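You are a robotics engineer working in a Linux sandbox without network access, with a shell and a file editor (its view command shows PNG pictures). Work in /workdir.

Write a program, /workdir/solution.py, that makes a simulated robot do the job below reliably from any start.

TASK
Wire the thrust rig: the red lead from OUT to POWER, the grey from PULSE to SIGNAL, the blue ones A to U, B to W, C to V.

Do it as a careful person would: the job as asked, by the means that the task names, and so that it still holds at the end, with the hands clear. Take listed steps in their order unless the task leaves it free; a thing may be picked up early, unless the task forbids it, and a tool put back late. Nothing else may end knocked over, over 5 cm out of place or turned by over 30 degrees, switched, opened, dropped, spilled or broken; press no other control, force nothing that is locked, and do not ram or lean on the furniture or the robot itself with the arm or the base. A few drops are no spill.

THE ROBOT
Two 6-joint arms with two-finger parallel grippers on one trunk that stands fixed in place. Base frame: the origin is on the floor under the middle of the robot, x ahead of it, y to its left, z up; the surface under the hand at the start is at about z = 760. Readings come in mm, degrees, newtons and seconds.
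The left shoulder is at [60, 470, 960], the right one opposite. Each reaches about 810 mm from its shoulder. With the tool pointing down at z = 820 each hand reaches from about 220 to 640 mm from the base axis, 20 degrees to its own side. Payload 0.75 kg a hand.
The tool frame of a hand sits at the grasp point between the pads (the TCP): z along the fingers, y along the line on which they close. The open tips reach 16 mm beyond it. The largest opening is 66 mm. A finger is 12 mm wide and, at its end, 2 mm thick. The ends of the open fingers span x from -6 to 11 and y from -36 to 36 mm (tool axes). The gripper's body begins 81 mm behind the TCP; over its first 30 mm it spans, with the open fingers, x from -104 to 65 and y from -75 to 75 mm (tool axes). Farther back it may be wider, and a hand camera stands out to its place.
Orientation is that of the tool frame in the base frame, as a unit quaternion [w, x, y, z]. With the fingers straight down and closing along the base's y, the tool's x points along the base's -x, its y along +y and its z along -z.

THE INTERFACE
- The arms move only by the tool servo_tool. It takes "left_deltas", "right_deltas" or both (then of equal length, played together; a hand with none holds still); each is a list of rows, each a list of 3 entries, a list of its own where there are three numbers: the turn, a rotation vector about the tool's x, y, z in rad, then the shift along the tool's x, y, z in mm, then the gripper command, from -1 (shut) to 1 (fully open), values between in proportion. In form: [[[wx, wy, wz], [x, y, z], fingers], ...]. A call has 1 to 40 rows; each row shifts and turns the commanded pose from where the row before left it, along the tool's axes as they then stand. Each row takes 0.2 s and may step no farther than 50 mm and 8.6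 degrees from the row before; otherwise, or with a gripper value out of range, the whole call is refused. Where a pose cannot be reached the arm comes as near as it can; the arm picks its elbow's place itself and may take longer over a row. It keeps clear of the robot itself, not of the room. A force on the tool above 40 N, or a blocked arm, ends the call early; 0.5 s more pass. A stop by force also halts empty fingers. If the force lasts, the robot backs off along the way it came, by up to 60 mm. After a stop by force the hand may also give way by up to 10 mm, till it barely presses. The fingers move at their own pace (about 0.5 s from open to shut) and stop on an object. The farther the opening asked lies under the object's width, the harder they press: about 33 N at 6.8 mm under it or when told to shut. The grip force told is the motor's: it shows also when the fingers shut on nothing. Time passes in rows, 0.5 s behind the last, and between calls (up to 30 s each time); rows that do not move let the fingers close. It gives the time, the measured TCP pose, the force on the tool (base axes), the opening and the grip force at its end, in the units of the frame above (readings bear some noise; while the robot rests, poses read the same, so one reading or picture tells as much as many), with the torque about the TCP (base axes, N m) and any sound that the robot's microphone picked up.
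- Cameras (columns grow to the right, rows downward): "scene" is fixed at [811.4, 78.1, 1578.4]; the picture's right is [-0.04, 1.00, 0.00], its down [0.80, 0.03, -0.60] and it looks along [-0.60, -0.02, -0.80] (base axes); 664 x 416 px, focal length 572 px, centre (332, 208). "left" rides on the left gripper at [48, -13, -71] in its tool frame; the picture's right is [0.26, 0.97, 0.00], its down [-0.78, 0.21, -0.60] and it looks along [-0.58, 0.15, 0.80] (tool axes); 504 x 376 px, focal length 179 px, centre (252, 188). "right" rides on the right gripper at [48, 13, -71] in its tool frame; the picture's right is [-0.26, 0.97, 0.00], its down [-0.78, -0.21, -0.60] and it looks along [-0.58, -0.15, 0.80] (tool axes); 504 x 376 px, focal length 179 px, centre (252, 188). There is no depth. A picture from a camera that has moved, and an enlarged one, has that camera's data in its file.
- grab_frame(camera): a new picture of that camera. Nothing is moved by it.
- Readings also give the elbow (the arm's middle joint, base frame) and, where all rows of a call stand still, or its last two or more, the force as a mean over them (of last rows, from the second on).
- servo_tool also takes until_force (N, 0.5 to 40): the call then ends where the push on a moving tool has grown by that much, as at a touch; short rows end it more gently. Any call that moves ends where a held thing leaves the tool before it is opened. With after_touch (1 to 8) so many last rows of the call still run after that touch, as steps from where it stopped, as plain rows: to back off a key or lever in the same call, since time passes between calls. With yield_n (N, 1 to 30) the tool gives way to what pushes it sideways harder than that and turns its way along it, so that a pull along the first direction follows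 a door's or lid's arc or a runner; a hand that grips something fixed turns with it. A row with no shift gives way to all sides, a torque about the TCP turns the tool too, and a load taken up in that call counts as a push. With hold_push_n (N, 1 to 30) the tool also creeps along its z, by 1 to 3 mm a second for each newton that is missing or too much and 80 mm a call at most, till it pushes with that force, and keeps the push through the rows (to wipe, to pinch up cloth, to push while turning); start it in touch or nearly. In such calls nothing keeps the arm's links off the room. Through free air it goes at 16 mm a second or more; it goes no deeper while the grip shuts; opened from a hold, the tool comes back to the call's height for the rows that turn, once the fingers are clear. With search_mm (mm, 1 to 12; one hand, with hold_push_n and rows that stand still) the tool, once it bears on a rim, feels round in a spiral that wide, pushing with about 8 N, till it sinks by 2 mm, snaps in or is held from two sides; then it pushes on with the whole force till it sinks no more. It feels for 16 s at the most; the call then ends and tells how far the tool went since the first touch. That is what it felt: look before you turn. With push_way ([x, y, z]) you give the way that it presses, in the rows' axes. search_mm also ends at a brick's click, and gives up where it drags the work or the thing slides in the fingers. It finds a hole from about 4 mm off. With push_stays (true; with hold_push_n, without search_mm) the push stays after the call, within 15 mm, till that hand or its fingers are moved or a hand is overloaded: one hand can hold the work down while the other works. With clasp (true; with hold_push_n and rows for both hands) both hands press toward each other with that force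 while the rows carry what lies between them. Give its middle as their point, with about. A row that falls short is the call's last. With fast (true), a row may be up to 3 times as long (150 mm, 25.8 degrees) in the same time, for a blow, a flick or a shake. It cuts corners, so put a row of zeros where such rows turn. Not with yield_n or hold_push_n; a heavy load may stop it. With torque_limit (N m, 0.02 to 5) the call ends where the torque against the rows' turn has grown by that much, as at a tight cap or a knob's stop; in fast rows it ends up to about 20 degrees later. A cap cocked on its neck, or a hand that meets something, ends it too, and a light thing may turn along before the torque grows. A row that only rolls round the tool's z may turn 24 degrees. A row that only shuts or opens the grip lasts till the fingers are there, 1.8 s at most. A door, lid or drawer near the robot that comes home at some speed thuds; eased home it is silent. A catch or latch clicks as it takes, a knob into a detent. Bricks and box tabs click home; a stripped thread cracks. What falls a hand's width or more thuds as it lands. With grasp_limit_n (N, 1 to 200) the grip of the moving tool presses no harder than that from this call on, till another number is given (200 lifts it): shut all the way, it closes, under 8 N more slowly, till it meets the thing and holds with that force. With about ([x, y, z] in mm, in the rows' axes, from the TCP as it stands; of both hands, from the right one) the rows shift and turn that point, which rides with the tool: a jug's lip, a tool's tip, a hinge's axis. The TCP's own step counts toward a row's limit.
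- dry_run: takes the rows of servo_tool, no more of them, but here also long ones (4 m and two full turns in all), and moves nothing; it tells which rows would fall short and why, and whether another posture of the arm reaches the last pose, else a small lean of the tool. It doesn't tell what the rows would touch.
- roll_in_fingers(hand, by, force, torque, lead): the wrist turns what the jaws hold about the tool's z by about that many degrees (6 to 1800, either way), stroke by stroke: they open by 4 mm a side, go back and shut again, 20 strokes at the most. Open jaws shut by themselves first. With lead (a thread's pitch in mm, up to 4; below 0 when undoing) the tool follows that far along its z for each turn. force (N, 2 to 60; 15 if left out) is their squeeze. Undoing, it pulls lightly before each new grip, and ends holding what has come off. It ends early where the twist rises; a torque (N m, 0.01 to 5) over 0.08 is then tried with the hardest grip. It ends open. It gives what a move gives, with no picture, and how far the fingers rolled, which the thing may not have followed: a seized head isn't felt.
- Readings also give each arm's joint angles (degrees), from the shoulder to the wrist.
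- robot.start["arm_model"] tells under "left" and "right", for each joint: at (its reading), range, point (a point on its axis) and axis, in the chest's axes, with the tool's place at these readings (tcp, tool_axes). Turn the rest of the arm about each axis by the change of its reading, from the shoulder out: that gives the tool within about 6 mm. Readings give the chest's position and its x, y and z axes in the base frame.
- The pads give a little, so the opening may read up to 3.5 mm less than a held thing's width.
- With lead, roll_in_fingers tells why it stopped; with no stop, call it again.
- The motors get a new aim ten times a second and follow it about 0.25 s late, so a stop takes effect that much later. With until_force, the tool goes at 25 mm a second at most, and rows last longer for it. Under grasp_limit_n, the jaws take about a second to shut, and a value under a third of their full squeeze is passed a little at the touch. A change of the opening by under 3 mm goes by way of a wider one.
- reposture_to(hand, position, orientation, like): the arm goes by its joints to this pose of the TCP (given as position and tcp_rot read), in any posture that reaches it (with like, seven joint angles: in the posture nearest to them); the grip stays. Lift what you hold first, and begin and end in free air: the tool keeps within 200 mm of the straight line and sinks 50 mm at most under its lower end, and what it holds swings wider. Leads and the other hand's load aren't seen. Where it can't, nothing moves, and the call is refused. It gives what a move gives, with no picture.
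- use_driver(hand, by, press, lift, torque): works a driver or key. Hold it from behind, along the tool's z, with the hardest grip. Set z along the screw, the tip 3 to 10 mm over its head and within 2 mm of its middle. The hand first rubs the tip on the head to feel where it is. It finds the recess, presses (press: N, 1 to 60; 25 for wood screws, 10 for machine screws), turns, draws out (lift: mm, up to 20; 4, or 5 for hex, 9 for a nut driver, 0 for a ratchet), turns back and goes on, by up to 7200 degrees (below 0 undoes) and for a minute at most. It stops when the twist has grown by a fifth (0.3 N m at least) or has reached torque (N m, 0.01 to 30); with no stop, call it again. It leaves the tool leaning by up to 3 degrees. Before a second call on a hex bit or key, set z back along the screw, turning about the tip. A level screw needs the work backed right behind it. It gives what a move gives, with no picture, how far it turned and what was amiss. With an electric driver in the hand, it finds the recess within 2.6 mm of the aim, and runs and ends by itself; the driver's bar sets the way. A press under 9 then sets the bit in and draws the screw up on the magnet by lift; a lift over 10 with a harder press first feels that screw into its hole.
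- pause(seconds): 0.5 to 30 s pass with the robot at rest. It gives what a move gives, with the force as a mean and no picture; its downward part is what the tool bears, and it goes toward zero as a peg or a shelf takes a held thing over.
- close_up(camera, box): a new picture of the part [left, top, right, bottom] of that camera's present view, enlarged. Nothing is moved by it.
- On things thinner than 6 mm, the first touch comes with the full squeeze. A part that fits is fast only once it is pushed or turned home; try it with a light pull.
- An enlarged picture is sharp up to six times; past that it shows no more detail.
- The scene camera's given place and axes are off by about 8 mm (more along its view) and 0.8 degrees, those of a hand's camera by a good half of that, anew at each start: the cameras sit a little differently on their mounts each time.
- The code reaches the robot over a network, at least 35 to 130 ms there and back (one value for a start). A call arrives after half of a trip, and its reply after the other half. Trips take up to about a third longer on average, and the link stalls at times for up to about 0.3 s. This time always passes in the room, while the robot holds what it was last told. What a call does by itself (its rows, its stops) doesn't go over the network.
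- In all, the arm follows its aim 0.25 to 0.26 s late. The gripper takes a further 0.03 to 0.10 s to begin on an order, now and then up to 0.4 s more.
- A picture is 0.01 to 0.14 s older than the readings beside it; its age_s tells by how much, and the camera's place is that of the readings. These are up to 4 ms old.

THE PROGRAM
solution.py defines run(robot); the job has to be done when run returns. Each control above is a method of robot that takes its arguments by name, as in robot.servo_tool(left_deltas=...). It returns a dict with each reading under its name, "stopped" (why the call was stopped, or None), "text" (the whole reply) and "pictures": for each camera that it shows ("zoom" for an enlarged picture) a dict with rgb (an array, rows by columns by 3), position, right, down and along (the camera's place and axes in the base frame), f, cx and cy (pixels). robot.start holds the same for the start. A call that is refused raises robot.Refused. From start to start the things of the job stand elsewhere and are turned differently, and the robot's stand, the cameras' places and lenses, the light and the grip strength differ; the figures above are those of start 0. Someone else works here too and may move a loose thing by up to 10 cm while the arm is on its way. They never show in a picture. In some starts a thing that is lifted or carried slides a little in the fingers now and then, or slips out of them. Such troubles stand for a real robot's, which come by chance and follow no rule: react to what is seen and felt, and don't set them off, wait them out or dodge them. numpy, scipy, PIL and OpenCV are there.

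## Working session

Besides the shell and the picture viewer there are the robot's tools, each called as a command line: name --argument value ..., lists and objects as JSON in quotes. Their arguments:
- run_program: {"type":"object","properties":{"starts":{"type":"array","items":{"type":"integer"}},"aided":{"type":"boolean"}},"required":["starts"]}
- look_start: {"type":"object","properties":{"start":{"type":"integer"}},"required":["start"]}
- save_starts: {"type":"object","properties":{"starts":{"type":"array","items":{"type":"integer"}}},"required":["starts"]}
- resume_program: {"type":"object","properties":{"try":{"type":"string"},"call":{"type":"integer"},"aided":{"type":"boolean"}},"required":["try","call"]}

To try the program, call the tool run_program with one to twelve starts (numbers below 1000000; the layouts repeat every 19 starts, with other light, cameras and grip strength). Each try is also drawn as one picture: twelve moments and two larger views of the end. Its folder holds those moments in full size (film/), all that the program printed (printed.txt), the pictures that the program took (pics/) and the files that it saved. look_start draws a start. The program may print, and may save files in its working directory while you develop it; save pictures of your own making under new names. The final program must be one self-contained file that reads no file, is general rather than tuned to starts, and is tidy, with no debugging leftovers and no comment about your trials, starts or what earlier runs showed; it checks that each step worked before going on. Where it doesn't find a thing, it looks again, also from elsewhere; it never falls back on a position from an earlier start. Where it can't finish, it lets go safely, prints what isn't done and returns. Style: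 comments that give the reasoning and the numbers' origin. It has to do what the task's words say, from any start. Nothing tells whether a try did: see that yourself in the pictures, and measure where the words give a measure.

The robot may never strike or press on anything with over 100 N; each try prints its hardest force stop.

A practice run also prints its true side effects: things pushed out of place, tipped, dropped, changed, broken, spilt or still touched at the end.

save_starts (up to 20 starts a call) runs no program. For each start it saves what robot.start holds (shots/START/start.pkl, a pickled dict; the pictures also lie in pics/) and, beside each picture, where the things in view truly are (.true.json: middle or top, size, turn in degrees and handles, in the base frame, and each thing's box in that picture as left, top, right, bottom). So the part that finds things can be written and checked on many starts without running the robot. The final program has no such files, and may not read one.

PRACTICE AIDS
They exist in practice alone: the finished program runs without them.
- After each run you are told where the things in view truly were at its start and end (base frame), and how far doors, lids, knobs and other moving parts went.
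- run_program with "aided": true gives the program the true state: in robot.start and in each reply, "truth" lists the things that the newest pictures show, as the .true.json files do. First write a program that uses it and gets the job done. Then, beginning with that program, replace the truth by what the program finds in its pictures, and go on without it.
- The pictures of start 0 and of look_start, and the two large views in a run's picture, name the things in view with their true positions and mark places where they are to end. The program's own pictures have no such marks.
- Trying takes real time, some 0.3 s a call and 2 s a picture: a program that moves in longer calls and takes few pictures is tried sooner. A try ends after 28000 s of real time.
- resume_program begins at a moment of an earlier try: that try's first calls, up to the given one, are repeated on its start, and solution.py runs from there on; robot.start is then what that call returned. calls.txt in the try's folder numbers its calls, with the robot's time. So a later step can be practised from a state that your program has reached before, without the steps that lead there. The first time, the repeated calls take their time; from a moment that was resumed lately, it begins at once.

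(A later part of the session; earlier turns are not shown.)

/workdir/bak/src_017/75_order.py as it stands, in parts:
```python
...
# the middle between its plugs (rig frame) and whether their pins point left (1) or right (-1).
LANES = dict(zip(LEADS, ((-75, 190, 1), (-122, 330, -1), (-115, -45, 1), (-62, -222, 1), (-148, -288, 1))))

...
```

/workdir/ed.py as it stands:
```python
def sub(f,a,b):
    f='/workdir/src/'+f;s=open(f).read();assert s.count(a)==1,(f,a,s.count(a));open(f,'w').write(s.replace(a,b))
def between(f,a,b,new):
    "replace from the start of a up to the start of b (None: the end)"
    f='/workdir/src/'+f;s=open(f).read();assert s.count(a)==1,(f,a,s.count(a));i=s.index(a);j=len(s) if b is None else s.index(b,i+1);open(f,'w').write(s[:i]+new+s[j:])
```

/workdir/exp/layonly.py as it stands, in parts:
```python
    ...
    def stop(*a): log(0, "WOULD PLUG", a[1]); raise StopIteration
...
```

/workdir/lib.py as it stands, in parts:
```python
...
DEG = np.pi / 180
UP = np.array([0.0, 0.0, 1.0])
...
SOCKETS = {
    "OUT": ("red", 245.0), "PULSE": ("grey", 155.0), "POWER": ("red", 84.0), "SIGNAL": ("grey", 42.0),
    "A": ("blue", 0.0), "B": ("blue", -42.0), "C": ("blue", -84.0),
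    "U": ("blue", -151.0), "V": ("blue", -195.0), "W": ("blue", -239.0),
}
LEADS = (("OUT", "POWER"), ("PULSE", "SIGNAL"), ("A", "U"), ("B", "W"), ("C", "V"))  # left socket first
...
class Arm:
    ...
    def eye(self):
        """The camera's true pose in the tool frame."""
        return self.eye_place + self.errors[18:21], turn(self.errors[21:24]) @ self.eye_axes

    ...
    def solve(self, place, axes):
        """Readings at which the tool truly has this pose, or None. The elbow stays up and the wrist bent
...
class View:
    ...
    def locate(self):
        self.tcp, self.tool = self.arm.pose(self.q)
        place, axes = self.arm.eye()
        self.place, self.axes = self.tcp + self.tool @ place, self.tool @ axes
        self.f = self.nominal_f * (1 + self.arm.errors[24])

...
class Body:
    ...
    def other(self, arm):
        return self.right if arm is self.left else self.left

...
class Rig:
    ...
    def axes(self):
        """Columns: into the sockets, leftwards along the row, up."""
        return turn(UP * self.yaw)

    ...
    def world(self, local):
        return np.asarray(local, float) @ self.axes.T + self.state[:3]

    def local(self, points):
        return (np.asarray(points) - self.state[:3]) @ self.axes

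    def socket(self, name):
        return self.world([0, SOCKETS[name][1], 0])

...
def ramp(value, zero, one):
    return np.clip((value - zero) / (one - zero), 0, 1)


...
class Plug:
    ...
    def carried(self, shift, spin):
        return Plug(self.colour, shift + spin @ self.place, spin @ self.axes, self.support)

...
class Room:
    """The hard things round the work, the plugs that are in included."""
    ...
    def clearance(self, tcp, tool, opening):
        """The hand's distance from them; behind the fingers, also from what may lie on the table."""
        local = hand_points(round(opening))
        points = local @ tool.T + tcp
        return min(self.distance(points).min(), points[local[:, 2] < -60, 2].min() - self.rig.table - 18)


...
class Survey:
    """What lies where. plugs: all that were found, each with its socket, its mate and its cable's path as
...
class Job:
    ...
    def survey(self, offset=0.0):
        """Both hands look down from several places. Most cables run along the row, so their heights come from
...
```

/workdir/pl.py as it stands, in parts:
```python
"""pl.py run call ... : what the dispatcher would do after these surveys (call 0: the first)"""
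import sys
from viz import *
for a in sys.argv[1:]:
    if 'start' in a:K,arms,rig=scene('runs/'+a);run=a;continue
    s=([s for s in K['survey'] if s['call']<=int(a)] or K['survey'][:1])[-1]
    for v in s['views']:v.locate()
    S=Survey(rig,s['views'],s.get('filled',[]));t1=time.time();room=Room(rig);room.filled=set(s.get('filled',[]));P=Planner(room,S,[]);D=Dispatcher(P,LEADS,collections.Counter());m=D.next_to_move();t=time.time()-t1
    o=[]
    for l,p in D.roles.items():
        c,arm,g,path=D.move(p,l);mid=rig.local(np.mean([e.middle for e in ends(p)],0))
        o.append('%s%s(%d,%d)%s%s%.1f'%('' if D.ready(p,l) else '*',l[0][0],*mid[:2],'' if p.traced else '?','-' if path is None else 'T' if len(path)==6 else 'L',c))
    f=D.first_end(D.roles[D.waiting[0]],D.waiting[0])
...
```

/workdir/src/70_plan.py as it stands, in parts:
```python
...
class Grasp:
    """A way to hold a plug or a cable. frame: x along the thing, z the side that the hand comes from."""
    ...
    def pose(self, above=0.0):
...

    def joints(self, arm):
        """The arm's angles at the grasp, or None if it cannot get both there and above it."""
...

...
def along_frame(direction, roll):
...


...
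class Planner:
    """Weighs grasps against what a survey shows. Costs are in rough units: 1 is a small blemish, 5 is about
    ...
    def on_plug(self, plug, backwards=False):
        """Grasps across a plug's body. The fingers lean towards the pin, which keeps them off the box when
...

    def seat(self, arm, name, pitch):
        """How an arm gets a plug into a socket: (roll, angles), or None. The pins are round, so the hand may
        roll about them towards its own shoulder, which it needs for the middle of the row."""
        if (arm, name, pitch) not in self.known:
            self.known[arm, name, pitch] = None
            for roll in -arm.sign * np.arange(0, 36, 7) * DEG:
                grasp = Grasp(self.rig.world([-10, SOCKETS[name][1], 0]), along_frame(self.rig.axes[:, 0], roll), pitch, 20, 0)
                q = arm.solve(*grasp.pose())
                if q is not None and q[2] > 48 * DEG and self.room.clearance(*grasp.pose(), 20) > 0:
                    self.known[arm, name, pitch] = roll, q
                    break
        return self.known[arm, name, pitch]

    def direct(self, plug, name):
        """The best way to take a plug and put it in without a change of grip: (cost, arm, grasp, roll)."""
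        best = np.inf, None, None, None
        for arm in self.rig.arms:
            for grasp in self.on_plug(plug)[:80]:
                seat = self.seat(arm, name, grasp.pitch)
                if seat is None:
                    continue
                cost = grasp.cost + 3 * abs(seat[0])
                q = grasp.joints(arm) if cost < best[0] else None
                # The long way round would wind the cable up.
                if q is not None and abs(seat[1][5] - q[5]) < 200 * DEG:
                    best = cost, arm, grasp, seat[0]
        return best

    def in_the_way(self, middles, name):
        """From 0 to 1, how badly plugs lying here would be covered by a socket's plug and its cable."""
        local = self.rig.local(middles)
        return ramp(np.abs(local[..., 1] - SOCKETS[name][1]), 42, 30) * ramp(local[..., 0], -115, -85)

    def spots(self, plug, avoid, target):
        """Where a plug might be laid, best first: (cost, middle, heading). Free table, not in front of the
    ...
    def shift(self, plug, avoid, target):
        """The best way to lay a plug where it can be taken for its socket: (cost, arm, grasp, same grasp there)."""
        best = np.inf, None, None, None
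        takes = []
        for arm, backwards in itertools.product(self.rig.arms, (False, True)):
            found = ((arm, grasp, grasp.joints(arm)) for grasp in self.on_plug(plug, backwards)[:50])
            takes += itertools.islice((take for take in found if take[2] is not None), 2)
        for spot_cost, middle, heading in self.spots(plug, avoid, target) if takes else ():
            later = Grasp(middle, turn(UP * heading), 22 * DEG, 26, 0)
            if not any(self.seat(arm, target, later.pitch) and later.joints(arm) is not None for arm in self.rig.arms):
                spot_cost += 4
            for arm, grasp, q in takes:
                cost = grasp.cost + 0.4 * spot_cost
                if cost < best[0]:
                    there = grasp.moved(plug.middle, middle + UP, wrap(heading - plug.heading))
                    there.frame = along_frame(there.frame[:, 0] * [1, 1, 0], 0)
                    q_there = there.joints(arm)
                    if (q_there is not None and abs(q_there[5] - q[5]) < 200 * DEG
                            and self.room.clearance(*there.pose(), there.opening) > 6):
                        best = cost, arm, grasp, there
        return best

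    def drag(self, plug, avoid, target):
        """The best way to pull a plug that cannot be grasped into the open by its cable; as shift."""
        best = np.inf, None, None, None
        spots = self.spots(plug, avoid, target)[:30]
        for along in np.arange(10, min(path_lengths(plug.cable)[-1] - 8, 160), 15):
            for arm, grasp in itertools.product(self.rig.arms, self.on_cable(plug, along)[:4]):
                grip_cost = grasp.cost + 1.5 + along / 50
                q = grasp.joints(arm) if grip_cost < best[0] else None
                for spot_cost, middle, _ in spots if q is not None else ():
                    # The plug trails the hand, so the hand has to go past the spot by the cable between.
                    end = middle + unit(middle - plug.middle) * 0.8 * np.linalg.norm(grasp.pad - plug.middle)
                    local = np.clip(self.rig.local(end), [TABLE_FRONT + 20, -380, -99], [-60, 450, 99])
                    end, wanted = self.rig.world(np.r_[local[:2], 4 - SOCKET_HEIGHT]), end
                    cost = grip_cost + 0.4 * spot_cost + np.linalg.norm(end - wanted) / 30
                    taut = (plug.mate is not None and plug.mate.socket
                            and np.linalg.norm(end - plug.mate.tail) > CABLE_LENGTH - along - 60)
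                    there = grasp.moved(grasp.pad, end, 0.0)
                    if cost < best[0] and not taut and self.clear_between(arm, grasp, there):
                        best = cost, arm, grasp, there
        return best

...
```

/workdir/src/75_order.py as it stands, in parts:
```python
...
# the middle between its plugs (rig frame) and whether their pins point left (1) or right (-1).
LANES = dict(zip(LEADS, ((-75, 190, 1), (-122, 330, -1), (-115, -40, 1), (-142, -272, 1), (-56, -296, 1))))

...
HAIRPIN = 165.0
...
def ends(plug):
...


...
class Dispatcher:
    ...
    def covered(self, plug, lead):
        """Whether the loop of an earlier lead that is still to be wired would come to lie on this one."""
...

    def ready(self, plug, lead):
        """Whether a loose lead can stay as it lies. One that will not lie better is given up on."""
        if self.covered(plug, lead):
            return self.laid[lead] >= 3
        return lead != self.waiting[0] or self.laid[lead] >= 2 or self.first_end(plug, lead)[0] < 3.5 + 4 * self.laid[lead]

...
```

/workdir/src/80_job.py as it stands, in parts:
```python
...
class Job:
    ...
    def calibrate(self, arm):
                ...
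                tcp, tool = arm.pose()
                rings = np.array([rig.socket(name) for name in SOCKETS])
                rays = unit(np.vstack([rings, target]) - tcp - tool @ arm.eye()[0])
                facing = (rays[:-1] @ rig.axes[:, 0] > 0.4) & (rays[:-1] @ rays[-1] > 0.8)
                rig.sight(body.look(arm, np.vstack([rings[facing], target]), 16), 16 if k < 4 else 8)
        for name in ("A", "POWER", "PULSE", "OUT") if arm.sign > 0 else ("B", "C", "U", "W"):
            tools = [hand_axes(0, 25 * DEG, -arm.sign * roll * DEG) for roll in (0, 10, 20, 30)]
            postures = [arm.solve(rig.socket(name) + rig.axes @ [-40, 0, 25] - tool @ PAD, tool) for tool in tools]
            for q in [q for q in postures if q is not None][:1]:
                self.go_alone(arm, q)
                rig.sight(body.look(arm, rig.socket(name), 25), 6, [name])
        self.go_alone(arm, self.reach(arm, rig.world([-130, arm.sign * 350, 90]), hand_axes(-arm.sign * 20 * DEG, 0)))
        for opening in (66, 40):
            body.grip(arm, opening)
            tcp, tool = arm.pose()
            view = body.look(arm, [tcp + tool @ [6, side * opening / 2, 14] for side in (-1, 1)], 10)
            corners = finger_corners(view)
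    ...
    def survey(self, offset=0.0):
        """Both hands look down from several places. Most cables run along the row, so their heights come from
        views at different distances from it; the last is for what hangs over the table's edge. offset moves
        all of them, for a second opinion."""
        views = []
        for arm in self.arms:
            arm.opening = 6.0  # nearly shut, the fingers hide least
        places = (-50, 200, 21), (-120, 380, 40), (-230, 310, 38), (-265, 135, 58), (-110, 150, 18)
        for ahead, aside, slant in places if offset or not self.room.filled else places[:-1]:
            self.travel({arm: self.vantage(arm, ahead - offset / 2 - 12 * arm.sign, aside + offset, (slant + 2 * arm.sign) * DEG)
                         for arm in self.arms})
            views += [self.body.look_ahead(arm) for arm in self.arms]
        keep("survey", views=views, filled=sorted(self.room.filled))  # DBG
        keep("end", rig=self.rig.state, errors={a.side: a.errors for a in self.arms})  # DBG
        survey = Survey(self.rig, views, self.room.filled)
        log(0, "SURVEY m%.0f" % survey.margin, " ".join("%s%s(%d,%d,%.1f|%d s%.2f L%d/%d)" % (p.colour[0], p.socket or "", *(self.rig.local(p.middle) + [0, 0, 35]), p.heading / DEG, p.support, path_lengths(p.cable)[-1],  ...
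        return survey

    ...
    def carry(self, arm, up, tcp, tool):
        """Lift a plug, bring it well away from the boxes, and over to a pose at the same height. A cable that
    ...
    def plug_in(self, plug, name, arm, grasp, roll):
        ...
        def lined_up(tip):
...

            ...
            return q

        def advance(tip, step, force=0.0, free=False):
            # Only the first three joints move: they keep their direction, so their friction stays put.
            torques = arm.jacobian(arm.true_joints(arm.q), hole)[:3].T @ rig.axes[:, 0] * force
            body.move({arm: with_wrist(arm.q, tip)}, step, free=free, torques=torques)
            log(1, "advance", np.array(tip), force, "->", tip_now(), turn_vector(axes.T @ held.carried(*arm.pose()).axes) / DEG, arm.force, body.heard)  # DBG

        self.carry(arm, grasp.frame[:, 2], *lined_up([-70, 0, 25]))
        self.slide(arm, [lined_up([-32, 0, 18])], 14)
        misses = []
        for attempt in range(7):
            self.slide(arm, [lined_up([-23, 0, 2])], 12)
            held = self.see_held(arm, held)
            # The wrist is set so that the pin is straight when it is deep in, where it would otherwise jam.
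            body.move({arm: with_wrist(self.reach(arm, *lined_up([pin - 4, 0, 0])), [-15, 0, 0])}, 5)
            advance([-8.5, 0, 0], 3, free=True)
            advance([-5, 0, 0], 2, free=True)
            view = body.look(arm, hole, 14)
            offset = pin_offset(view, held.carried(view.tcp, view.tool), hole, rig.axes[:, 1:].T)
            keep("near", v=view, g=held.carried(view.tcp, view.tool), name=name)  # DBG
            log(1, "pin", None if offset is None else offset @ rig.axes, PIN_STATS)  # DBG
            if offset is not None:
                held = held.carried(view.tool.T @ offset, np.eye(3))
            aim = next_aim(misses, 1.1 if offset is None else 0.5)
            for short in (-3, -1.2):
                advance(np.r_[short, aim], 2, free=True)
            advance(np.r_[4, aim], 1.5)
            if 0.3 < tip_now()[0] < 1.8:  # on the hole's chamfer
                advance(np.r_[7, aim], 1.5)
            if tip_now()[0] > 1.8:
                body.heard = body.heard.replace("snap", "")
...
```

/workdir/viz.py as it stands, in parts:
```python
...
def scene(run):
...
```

```bash
cd /workdir && python3 - <<'E'
from ed import *
sub('75_order.py',"(-115, -40, 1)","(-115, -45, 1)")
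between('70_plan.py',"    def seat(self","    def in_the_way",'''    def seat(self, arm, name, pitch):
        """How an arm best gets a plug into a socket: (cost, roll, angles). The pins are round, so the hand may
        roll about them towards its own shoulder. That keeps the elbow bent: in an arm that is nearly straight,
        the joints' friction reads as a force along the pin and sets off the robot's stop."""
        if (arm, name, pitch) not in self.known:
            best = np.inf, None, None
            for roll in -arm.sign * np.arange(0, 36, 7) * DEG:
                grasp = Grasp(self.rig.world([-10, SOCKETS[name][1], 0]), along_frame(self.rig.axes[:, 0], roll), pitch, 20, 0)
                q = arm.solve(*grasp.pose())
                if q is not None and q[2] > 48 * DEG and self.room.clearance(*grasp.pose(), 20) > 0:
                    cost = 2 * abs(roll) + 4 * ramp(q[2] / DEG, 75, 55)
                    if cost < best[0]:
                        best = cost, roll, q
            self.known[arm, name, pitch] = best
        return self.known[arm, name, pitch]

    def direct(self, plug, name):
        """The best way to take a plug and put it in without a change of grip: (cost, arm, grasp, roll)."""
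        best = np.inf, None, None, None
        unavoidable = min(5, *(self.seat(arm, name, 20 * DEG)[0] for arm in self.rig.arms))
        for arm in self.rig.arms:
            for grasp in self.on_plug(plug)[:80]:
                seat_cost, roll, q_seat = self.seat(arm, name, grasp.pitch)
                cost = grasp.cost + seat_cost - unavoidable
                q = grasp.joints(arm) if cost < best[0] else None
                # The long way round would wind the cable up.
                if q is not None and abs(q_seat[5] - q[5]) < 200 * DEG:
                    best = cost, arm, grasp, roll
        return best

''')
sub('70_plan.py',"any(self.seat(arm, target, later.pitch) and later","any(self.seat(arm, target, later.pitch)[0] < np.inf and later")
sub('80_job.py',"for ahead, aside, slant in places if offset or not self.room.filled else places[:-1]:","for ahead, aside, slant in places:")
sub('80_job.py',"        self.carry(arm, grasp.frame[:, 2], *lined_up([-70, 0, 25]))\n","        # No farther from the boxes than the plug lay, or its cable would sweep over what lies in front.\n        self.carry(arm, grasp.frame[:, 2], *lined_up([np.clip(rig.local(plug.middle)[0] + 10, -70, -40), 0, 25]))\n")
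sub('80_job.py',"held = held.carried(view.tool.T @ offset, np.eye(3))","held = held.carried(view.tool.T @ np.clip(0.7 * offset, -1.5, 1.5), np.eye(3))")
E
python3 build.py dbg && cat viz.py | head -40 && cat > /tmp/st.py <<'E'
import sys;sys.path.insert(0,'/workdir')
from viz import *
import glob
for d in sorted(glob.glob('runs/017*')):
    K,arms,rig=scene(d);room=Room(rig);o=[]
    for n in [n for l in LEADS for n in l]:
        P=Planner(room,None,[])
        b=min(((*P.seat(a,n,20*DEG),a.side) for a in rig.arms),key=lambda x:x[0])
        o.append('%s:%s%d/%d'%(n[:2],b[3][0],abs(b[1])/DEG+.1,b[2][2]/DEG) if b[1] is not None else n+':none');room.filled.add(n)
    print(d[-2:],rig.socket('A')[:2].round(),*o)
E
python3 /tmp/st.py
```

```text
from lib import *
from mont import mont
import glob
def last(s): return sorted(glob.glob(f'runs/*_start{s}'))[-1]
def draw(v,*plugs,text=None):
    im=v.rgb[...,::-1].copy()
    for p,c in zip(plugs,itertools.cycle([(0,255,0),(0,255,255),(255,0,255)])):
        if p is None:continue
        for u in v.project(p.outline(v)[0]):
            if v.inside(u):cv2.circle(im,tuple((u*8).round().astype(int)),8,c,-1,cv2.LINE_AA,3)
        if v.inside(v.project(p.tip)):cv2.circle(im,tuple(v.project(p.tip).round().astype(int)),3,c,1)
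    if text:cv2.putText(im,str(text),(4,20),0,.7,(0,255,0),2)
    return im
def scene(run):
    K,arms=load(run);e=K['end'][-1]
    for k in arms:arms[k].errors=e['errors'][k]
    rig=Rig((arms['left'],arms['right']));rig.state=e['rig'];return K,arms,rig
def plan(S,text=''):
    rig=S.rig;x,y=np.meshgrid(np.arange(70,-226,-1.),np.arange(500,-490,-1.),indexing='ij');G=rig.world(np.stack([x,y,x*0-31],-1))
    best=np.zeros(x.shape);im=np.zeros(x.shape+(3,))
    for v in S.views:
        px=v.project(G);w=v.inside(px)*(-unit(G-v.place)[...,2])*(pixel_values(behind_fingers(v,2),px.reshape(-1,2)).reshape(x.shape)==0);m=w>best;im[m]=v.sample(G)[m];best=np.maximum(best,w)
    im=np.ascontiguousarray(im[...,::-1].astype(np.uint8))
    P=lambda p:tuple(int(round(k)) for k in(500-rig.local(p)[1],70-rig.local(p)[0]))
    for c,pts in S.clouds.items():
        for p in pts:cv2.circle(im,P(p),1 if p[2]-rig.table>14 else 0,{'red':(255,255,255),'grey':(0,0,0),'blue':(0,255,255)}[c],-1)
    for p in S.plugs:
        cv2.arrowedLine(im,P(p.tail),P(p.tip),(0,160,0) if p.socket else (0,255,0),1,cv2.LINE_AA,tipLength=.2)
        if p.mate:cv2.line(im,P(p.middle),P(p.mate.middle),(255,0,255) if p.cable is not None else (0,0,0),1)
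    cv2.putText(im,str(text),(4,20),0,.6,(0,255,0),2);return im
27 [470. -10.] OU:l0/107 PO:l0/74 PU:l0/91 SI:l14/76 A:r21/77 U:r0/94 B:r7/75 W:r0/109 C:r0/79 V:r0/102
28 [471. -12.] OU:l0/106 PO:l7/79 PU:l0/90 SI:l14/75 A:r21/77 U:r0/94 B:r7/75 W:r0/109 C:r0/79 V:r0/102
29 [417.  44.] OU:l0/125 PO:l0/98 PU:l0/112 SI:l0/88 A:l0/77 U:r0/93 B:l14/79 W:r0/110 C:r0/76 V:r0/102
30 [472.  91.] OU:l0/118 PO:l0/96 PU:l0/108 SI:l0/88 A:l0/78 U:r7/76 B:l14/80 W:r0/91 C:l21/75 V:r0/81
31 [ 430. -108.] OU:l0/98 PO:r7/76 PU:l0/75 SI:r0/81 A:r0/91 U:r0/118 B:r0/100 W:r0/128 C:r0/108 V:r0/124
32 [419. -61.] OU:l0/109 PO:l7/78 PU:l0/90 SI:r7/76 A:r0/81 U:r0/113 B:r0/91 W:r0/125 C:r0/100 V:r0/119
33 [520. -12.] OU:l0/95 PO:l14/74 PU:l0/79 SI:l28/76 A:r35/76 U:r0/83 B:r21/75 W:r0/98 C:r7/74 V:r0/91
34 [420. -59.] OU:l0/109 PO:l7/78 PU:l0/90 SI:r7/76 A:r0/80 U:r0/112 B:r0/91 W:r0/125 C:r0/100 V:r0/119
35 [477.  38.] OU:l0/111 PO:l0/84 PU:l0/98 SI:l0/74 A:l14/76 U:r0/82 B:l28/78 W:r0/100 C:r14/78 V:r0/92
36 [465.  -9.] OU:l0/108 PO:l0/75 PU:l0/92 SI:l14/77 A:r21/77 U:r0/94 B:r7/75 W:r0/109 C:r0/80 V:r0/102
```

```bash
cd /workdir && python3 - <<'E'
from ed import *
sub('80_job.py',"for q in [q for q in postures if q is not None][:1]:","for q in sorted((q for q in postures if q is not None), key=lambda q: -min(q[2], 72 * DEG))[:1]:")
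E
python3 build.py dbg; grep -E "^. \[7[1-4][0-9] " runs/017_start36/log.txt | grep -v "^2" | cut -c1-260 | head -14; C=4 python3 sv.py y=10,-490 017_start36 658 714 744 789
```

```text
0 [714 893s] SURVEY m139 rOUT(-12,245,35.0|0 s1.00 L310/66) rPOWER(-12,83,35.0|0 s1.00 L310/66) gPULSE(-12,155,35.0|0 s0.86 L314/26) gSIGNAL(-12,41,35.0|0 s0.61 L314/26) bA(-12,0,35.0|0 s1.00 L314/48) bB(-12,-42,35.0|0 s1.00 L314/24) bC(-12,-84,35.0|0 s1.00 L3
0 [714 893s] HARD V [ -69.89 -120.31  -28.5 ] 19.08 8.22 3.05 [ -68.27 -117.21  -27.8 ] [-139.99 -196.5   -26.8 ] [ -92.44 -160.4   -35.5 ] [-164.58 -227.94  -31.  ]
1 [716 902s] cable seen 1.0 [ 0.82 -0.32  0.  ]
1 [718 905s] down [-0.99  0.24  1.09]
0 [720 907s] cable width 2.20
1 [721 911s] REPLY None {'heard': 'pop'}
0 [744 926s] SURVEY m24 rOUT(-12,245,35.0|0 s1.00 L310/66) rPOWER(-12,83,35.0|0 s1.00 L310/66) gPULSE(-12,155,35.0|0 s0.84 L314/23) gSIGNAL(-12,41,35.0|0 s0.60 L314/23) bA(-12,0,35.0|0 s1.00 L315/39) bB(-12,-42,35.0|0 s1.00 L316/30) bC(-12,-84,35.0|0 s1.00 L31
0 [744 926s] LOST W
0 [744 926s] PLUG W [-179.29 -285.22] cost 0.00 right pitch 20 open 26 pad [-13.  -2.] lean 0 roll 0
1 [746 936s] hover [-0.11 -0.94 -1.  ] 5.50 [ 2.38 -0.35] 0.97
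1 [748 938s] hover [-0.15 -1.61 -1.83] 4.67 [ 3.36 -2.13] 0.97
1 [749 940s] down [-0.36 -0.52 -1.02]
```

View /workdir/v/m.png

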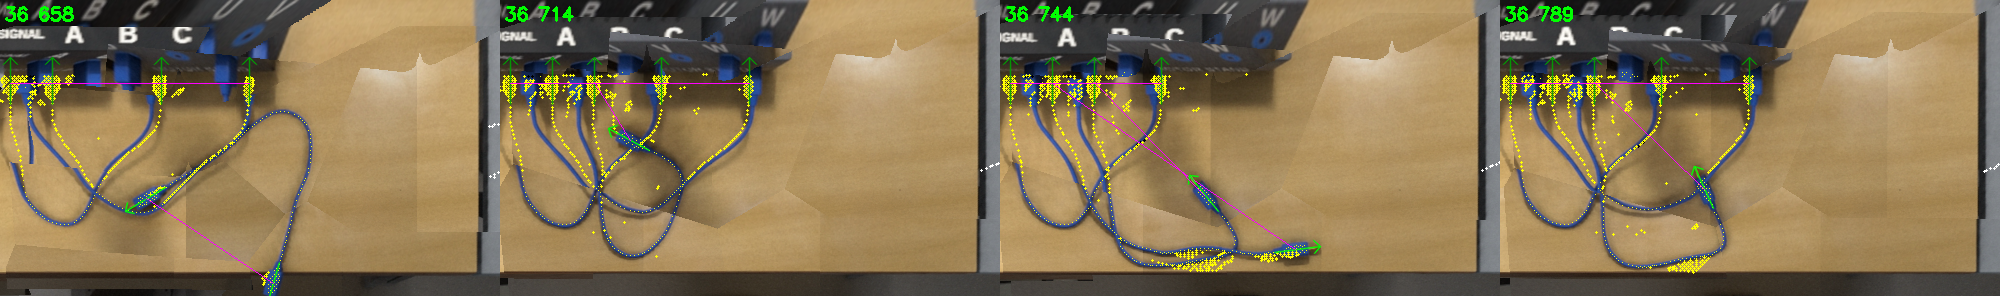

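```bash
cd /workdir && python3 - <<'E'
from ed import *
sub('70_plan.py',"        spots = self.spots(plug, avoid, target)[:30]\n","""        spots = self.spots(plug, avoid, target)[:30]
        # A wired loop that the hand slid through would be pulled out of its socket.
        loops = cKDTree(np.vstack([other.cable for other in self.survey.plugs if other.socket and other is not plug.mate] + [UP]))
""")
sub('70_plan.py',"                    cost = grip_cost + 0.4 * spot_cost + np.linalg.norm(end - wanted) / 30\n","""                    snagged = ramp(loops.query(np.linspace(grasp.pad, end, 20)[3:] + 25 * UP)[0].min(), 22, 14)
                    cost = grip_cost + 0.4 * spot_cost + np.linalg.norm(end - wanted) / 30 + 8 * snagged
""")
E
python3 build.py dbg; python3 pl.py 017_start27 0 017_start28 0 017_start30 0 017_start33 0 017_start36 0; python3 - <<'E'
import sys;sys.path.insert(0,'/workdir')
from viz import *
K,arms,rig=scene('runs/017_start36');s=[s for s in K['survey'] if s['call']<=714][-1]
for v in s['views']:v.locate()
S=Survey(rig,s['views'],s['filled']);room=Room(rig);room.filled=set(s['filled']);P=Planner(room,S,[])
p=[p for p in S.plugs if not p.socket][0];d=P.drag(p,room.filled,'V');print(d[0],rig.local(d[2].pad),rig.local(d[3].pad),P.direct(p,'V')[0],P.shift(p,room.filled,'V')[0])
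E
```

```text
017_start27 2s *O(-57,216)T1.4 *P(-126,301)L0.5 A(-58,-38)T2.1 B(-140,-236)T0.6 *C(-50,-145)T0.0 -> PULSE first 13.6 POWER
017_start28 2s *O(-61,185)T1.6 *P(-148,209)L0.5 *A(-87,67)T0.0 B(-131,-215)T0.0 *C(-59,-151)T0.0 -> C first 10.8 OUT
017_start30 1s *O(-43,279)T1.4 *P(-120,259)L0.4 *A(-124,48)T0.0 *B(-131,-75)T0.0 *C(-126,-163)T0.6 -> PULSE first 10.6 OUT
017_start33 0s *O(-20,313)?-inf *P(-143,270)L0.4 A(-110,-12)T1.8 *B(-137,-137)T0.0 *C(-55,-146)T0.6 -> PULSE first 20.0 OUT
017_start36 1s *O(6,324)?T1.9 *P(-147,335)L0.5 A(-52,-26)T1.2 B(-147,-182)T0.0 *C(-54,-126)T1.4 -> PULSE first 24.4 POWER
11.05279994558391 [ -92.51 -160.47  -35.5 ] [-164.59 -227.93  -31.  ] 18.88733810099948 8.26119207260646
```

```bash
cd /workdir && python3 - <<'E'
from ed import *
sub('75_order.py','''    def ready(self, plug, lead):
        """Whether a loose lead can stay as it lies. One that will not lie better is given up on."""
        if self.covered(plug, lead):
            return self.laid[lead] >= 3
''','''    def swept(self, plug, lead):
        """Whether an earlier lead would hook this one's plugs when its bend swings from its lane to the front."""
        for x, y, way in (LANES[earlier] for earlier in self.waiting[:self.waiting.index(lead)]):
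            for ahead, aside, _ in self.rig.local([end.tip for end in ends(plug)]) - [x, y, 0]:
                if ahead < 20 and way * aside < 0 and np.hypot(ahead, aside) < HAIRPIN + 20:
                    return True
        return False

    def ready(self, plug, lead):
        """Whether a loose lead can stay as it lies. One that will not lie better is given up on."""
        if self.covered(plug, lead):
            return self.laid[lead] >= 3
        if self.swept(plug, lead):
            return self.laid[lead] >= 1
''')
E
python3 build.py dbg; python3 pl.py 017_start27 0 017_start33 0
```

```text
017_start27 2s *O(-57,216)T1.4 *P(-126,301)L0.5 A(-58,-38)T2.1 *B(-140,-236)T0.6 *C(-50,-145)T0.0 -> PULSE first 13.6 POWER
017_start33 0s *O(-20,313)?-inf *P(-143,270)L0.4 *A(-110,-12)T1.8 *B(-137,-137)T0.0 *C(-55,-146)T0.6 -> PULSE first 20.0 OUT
```

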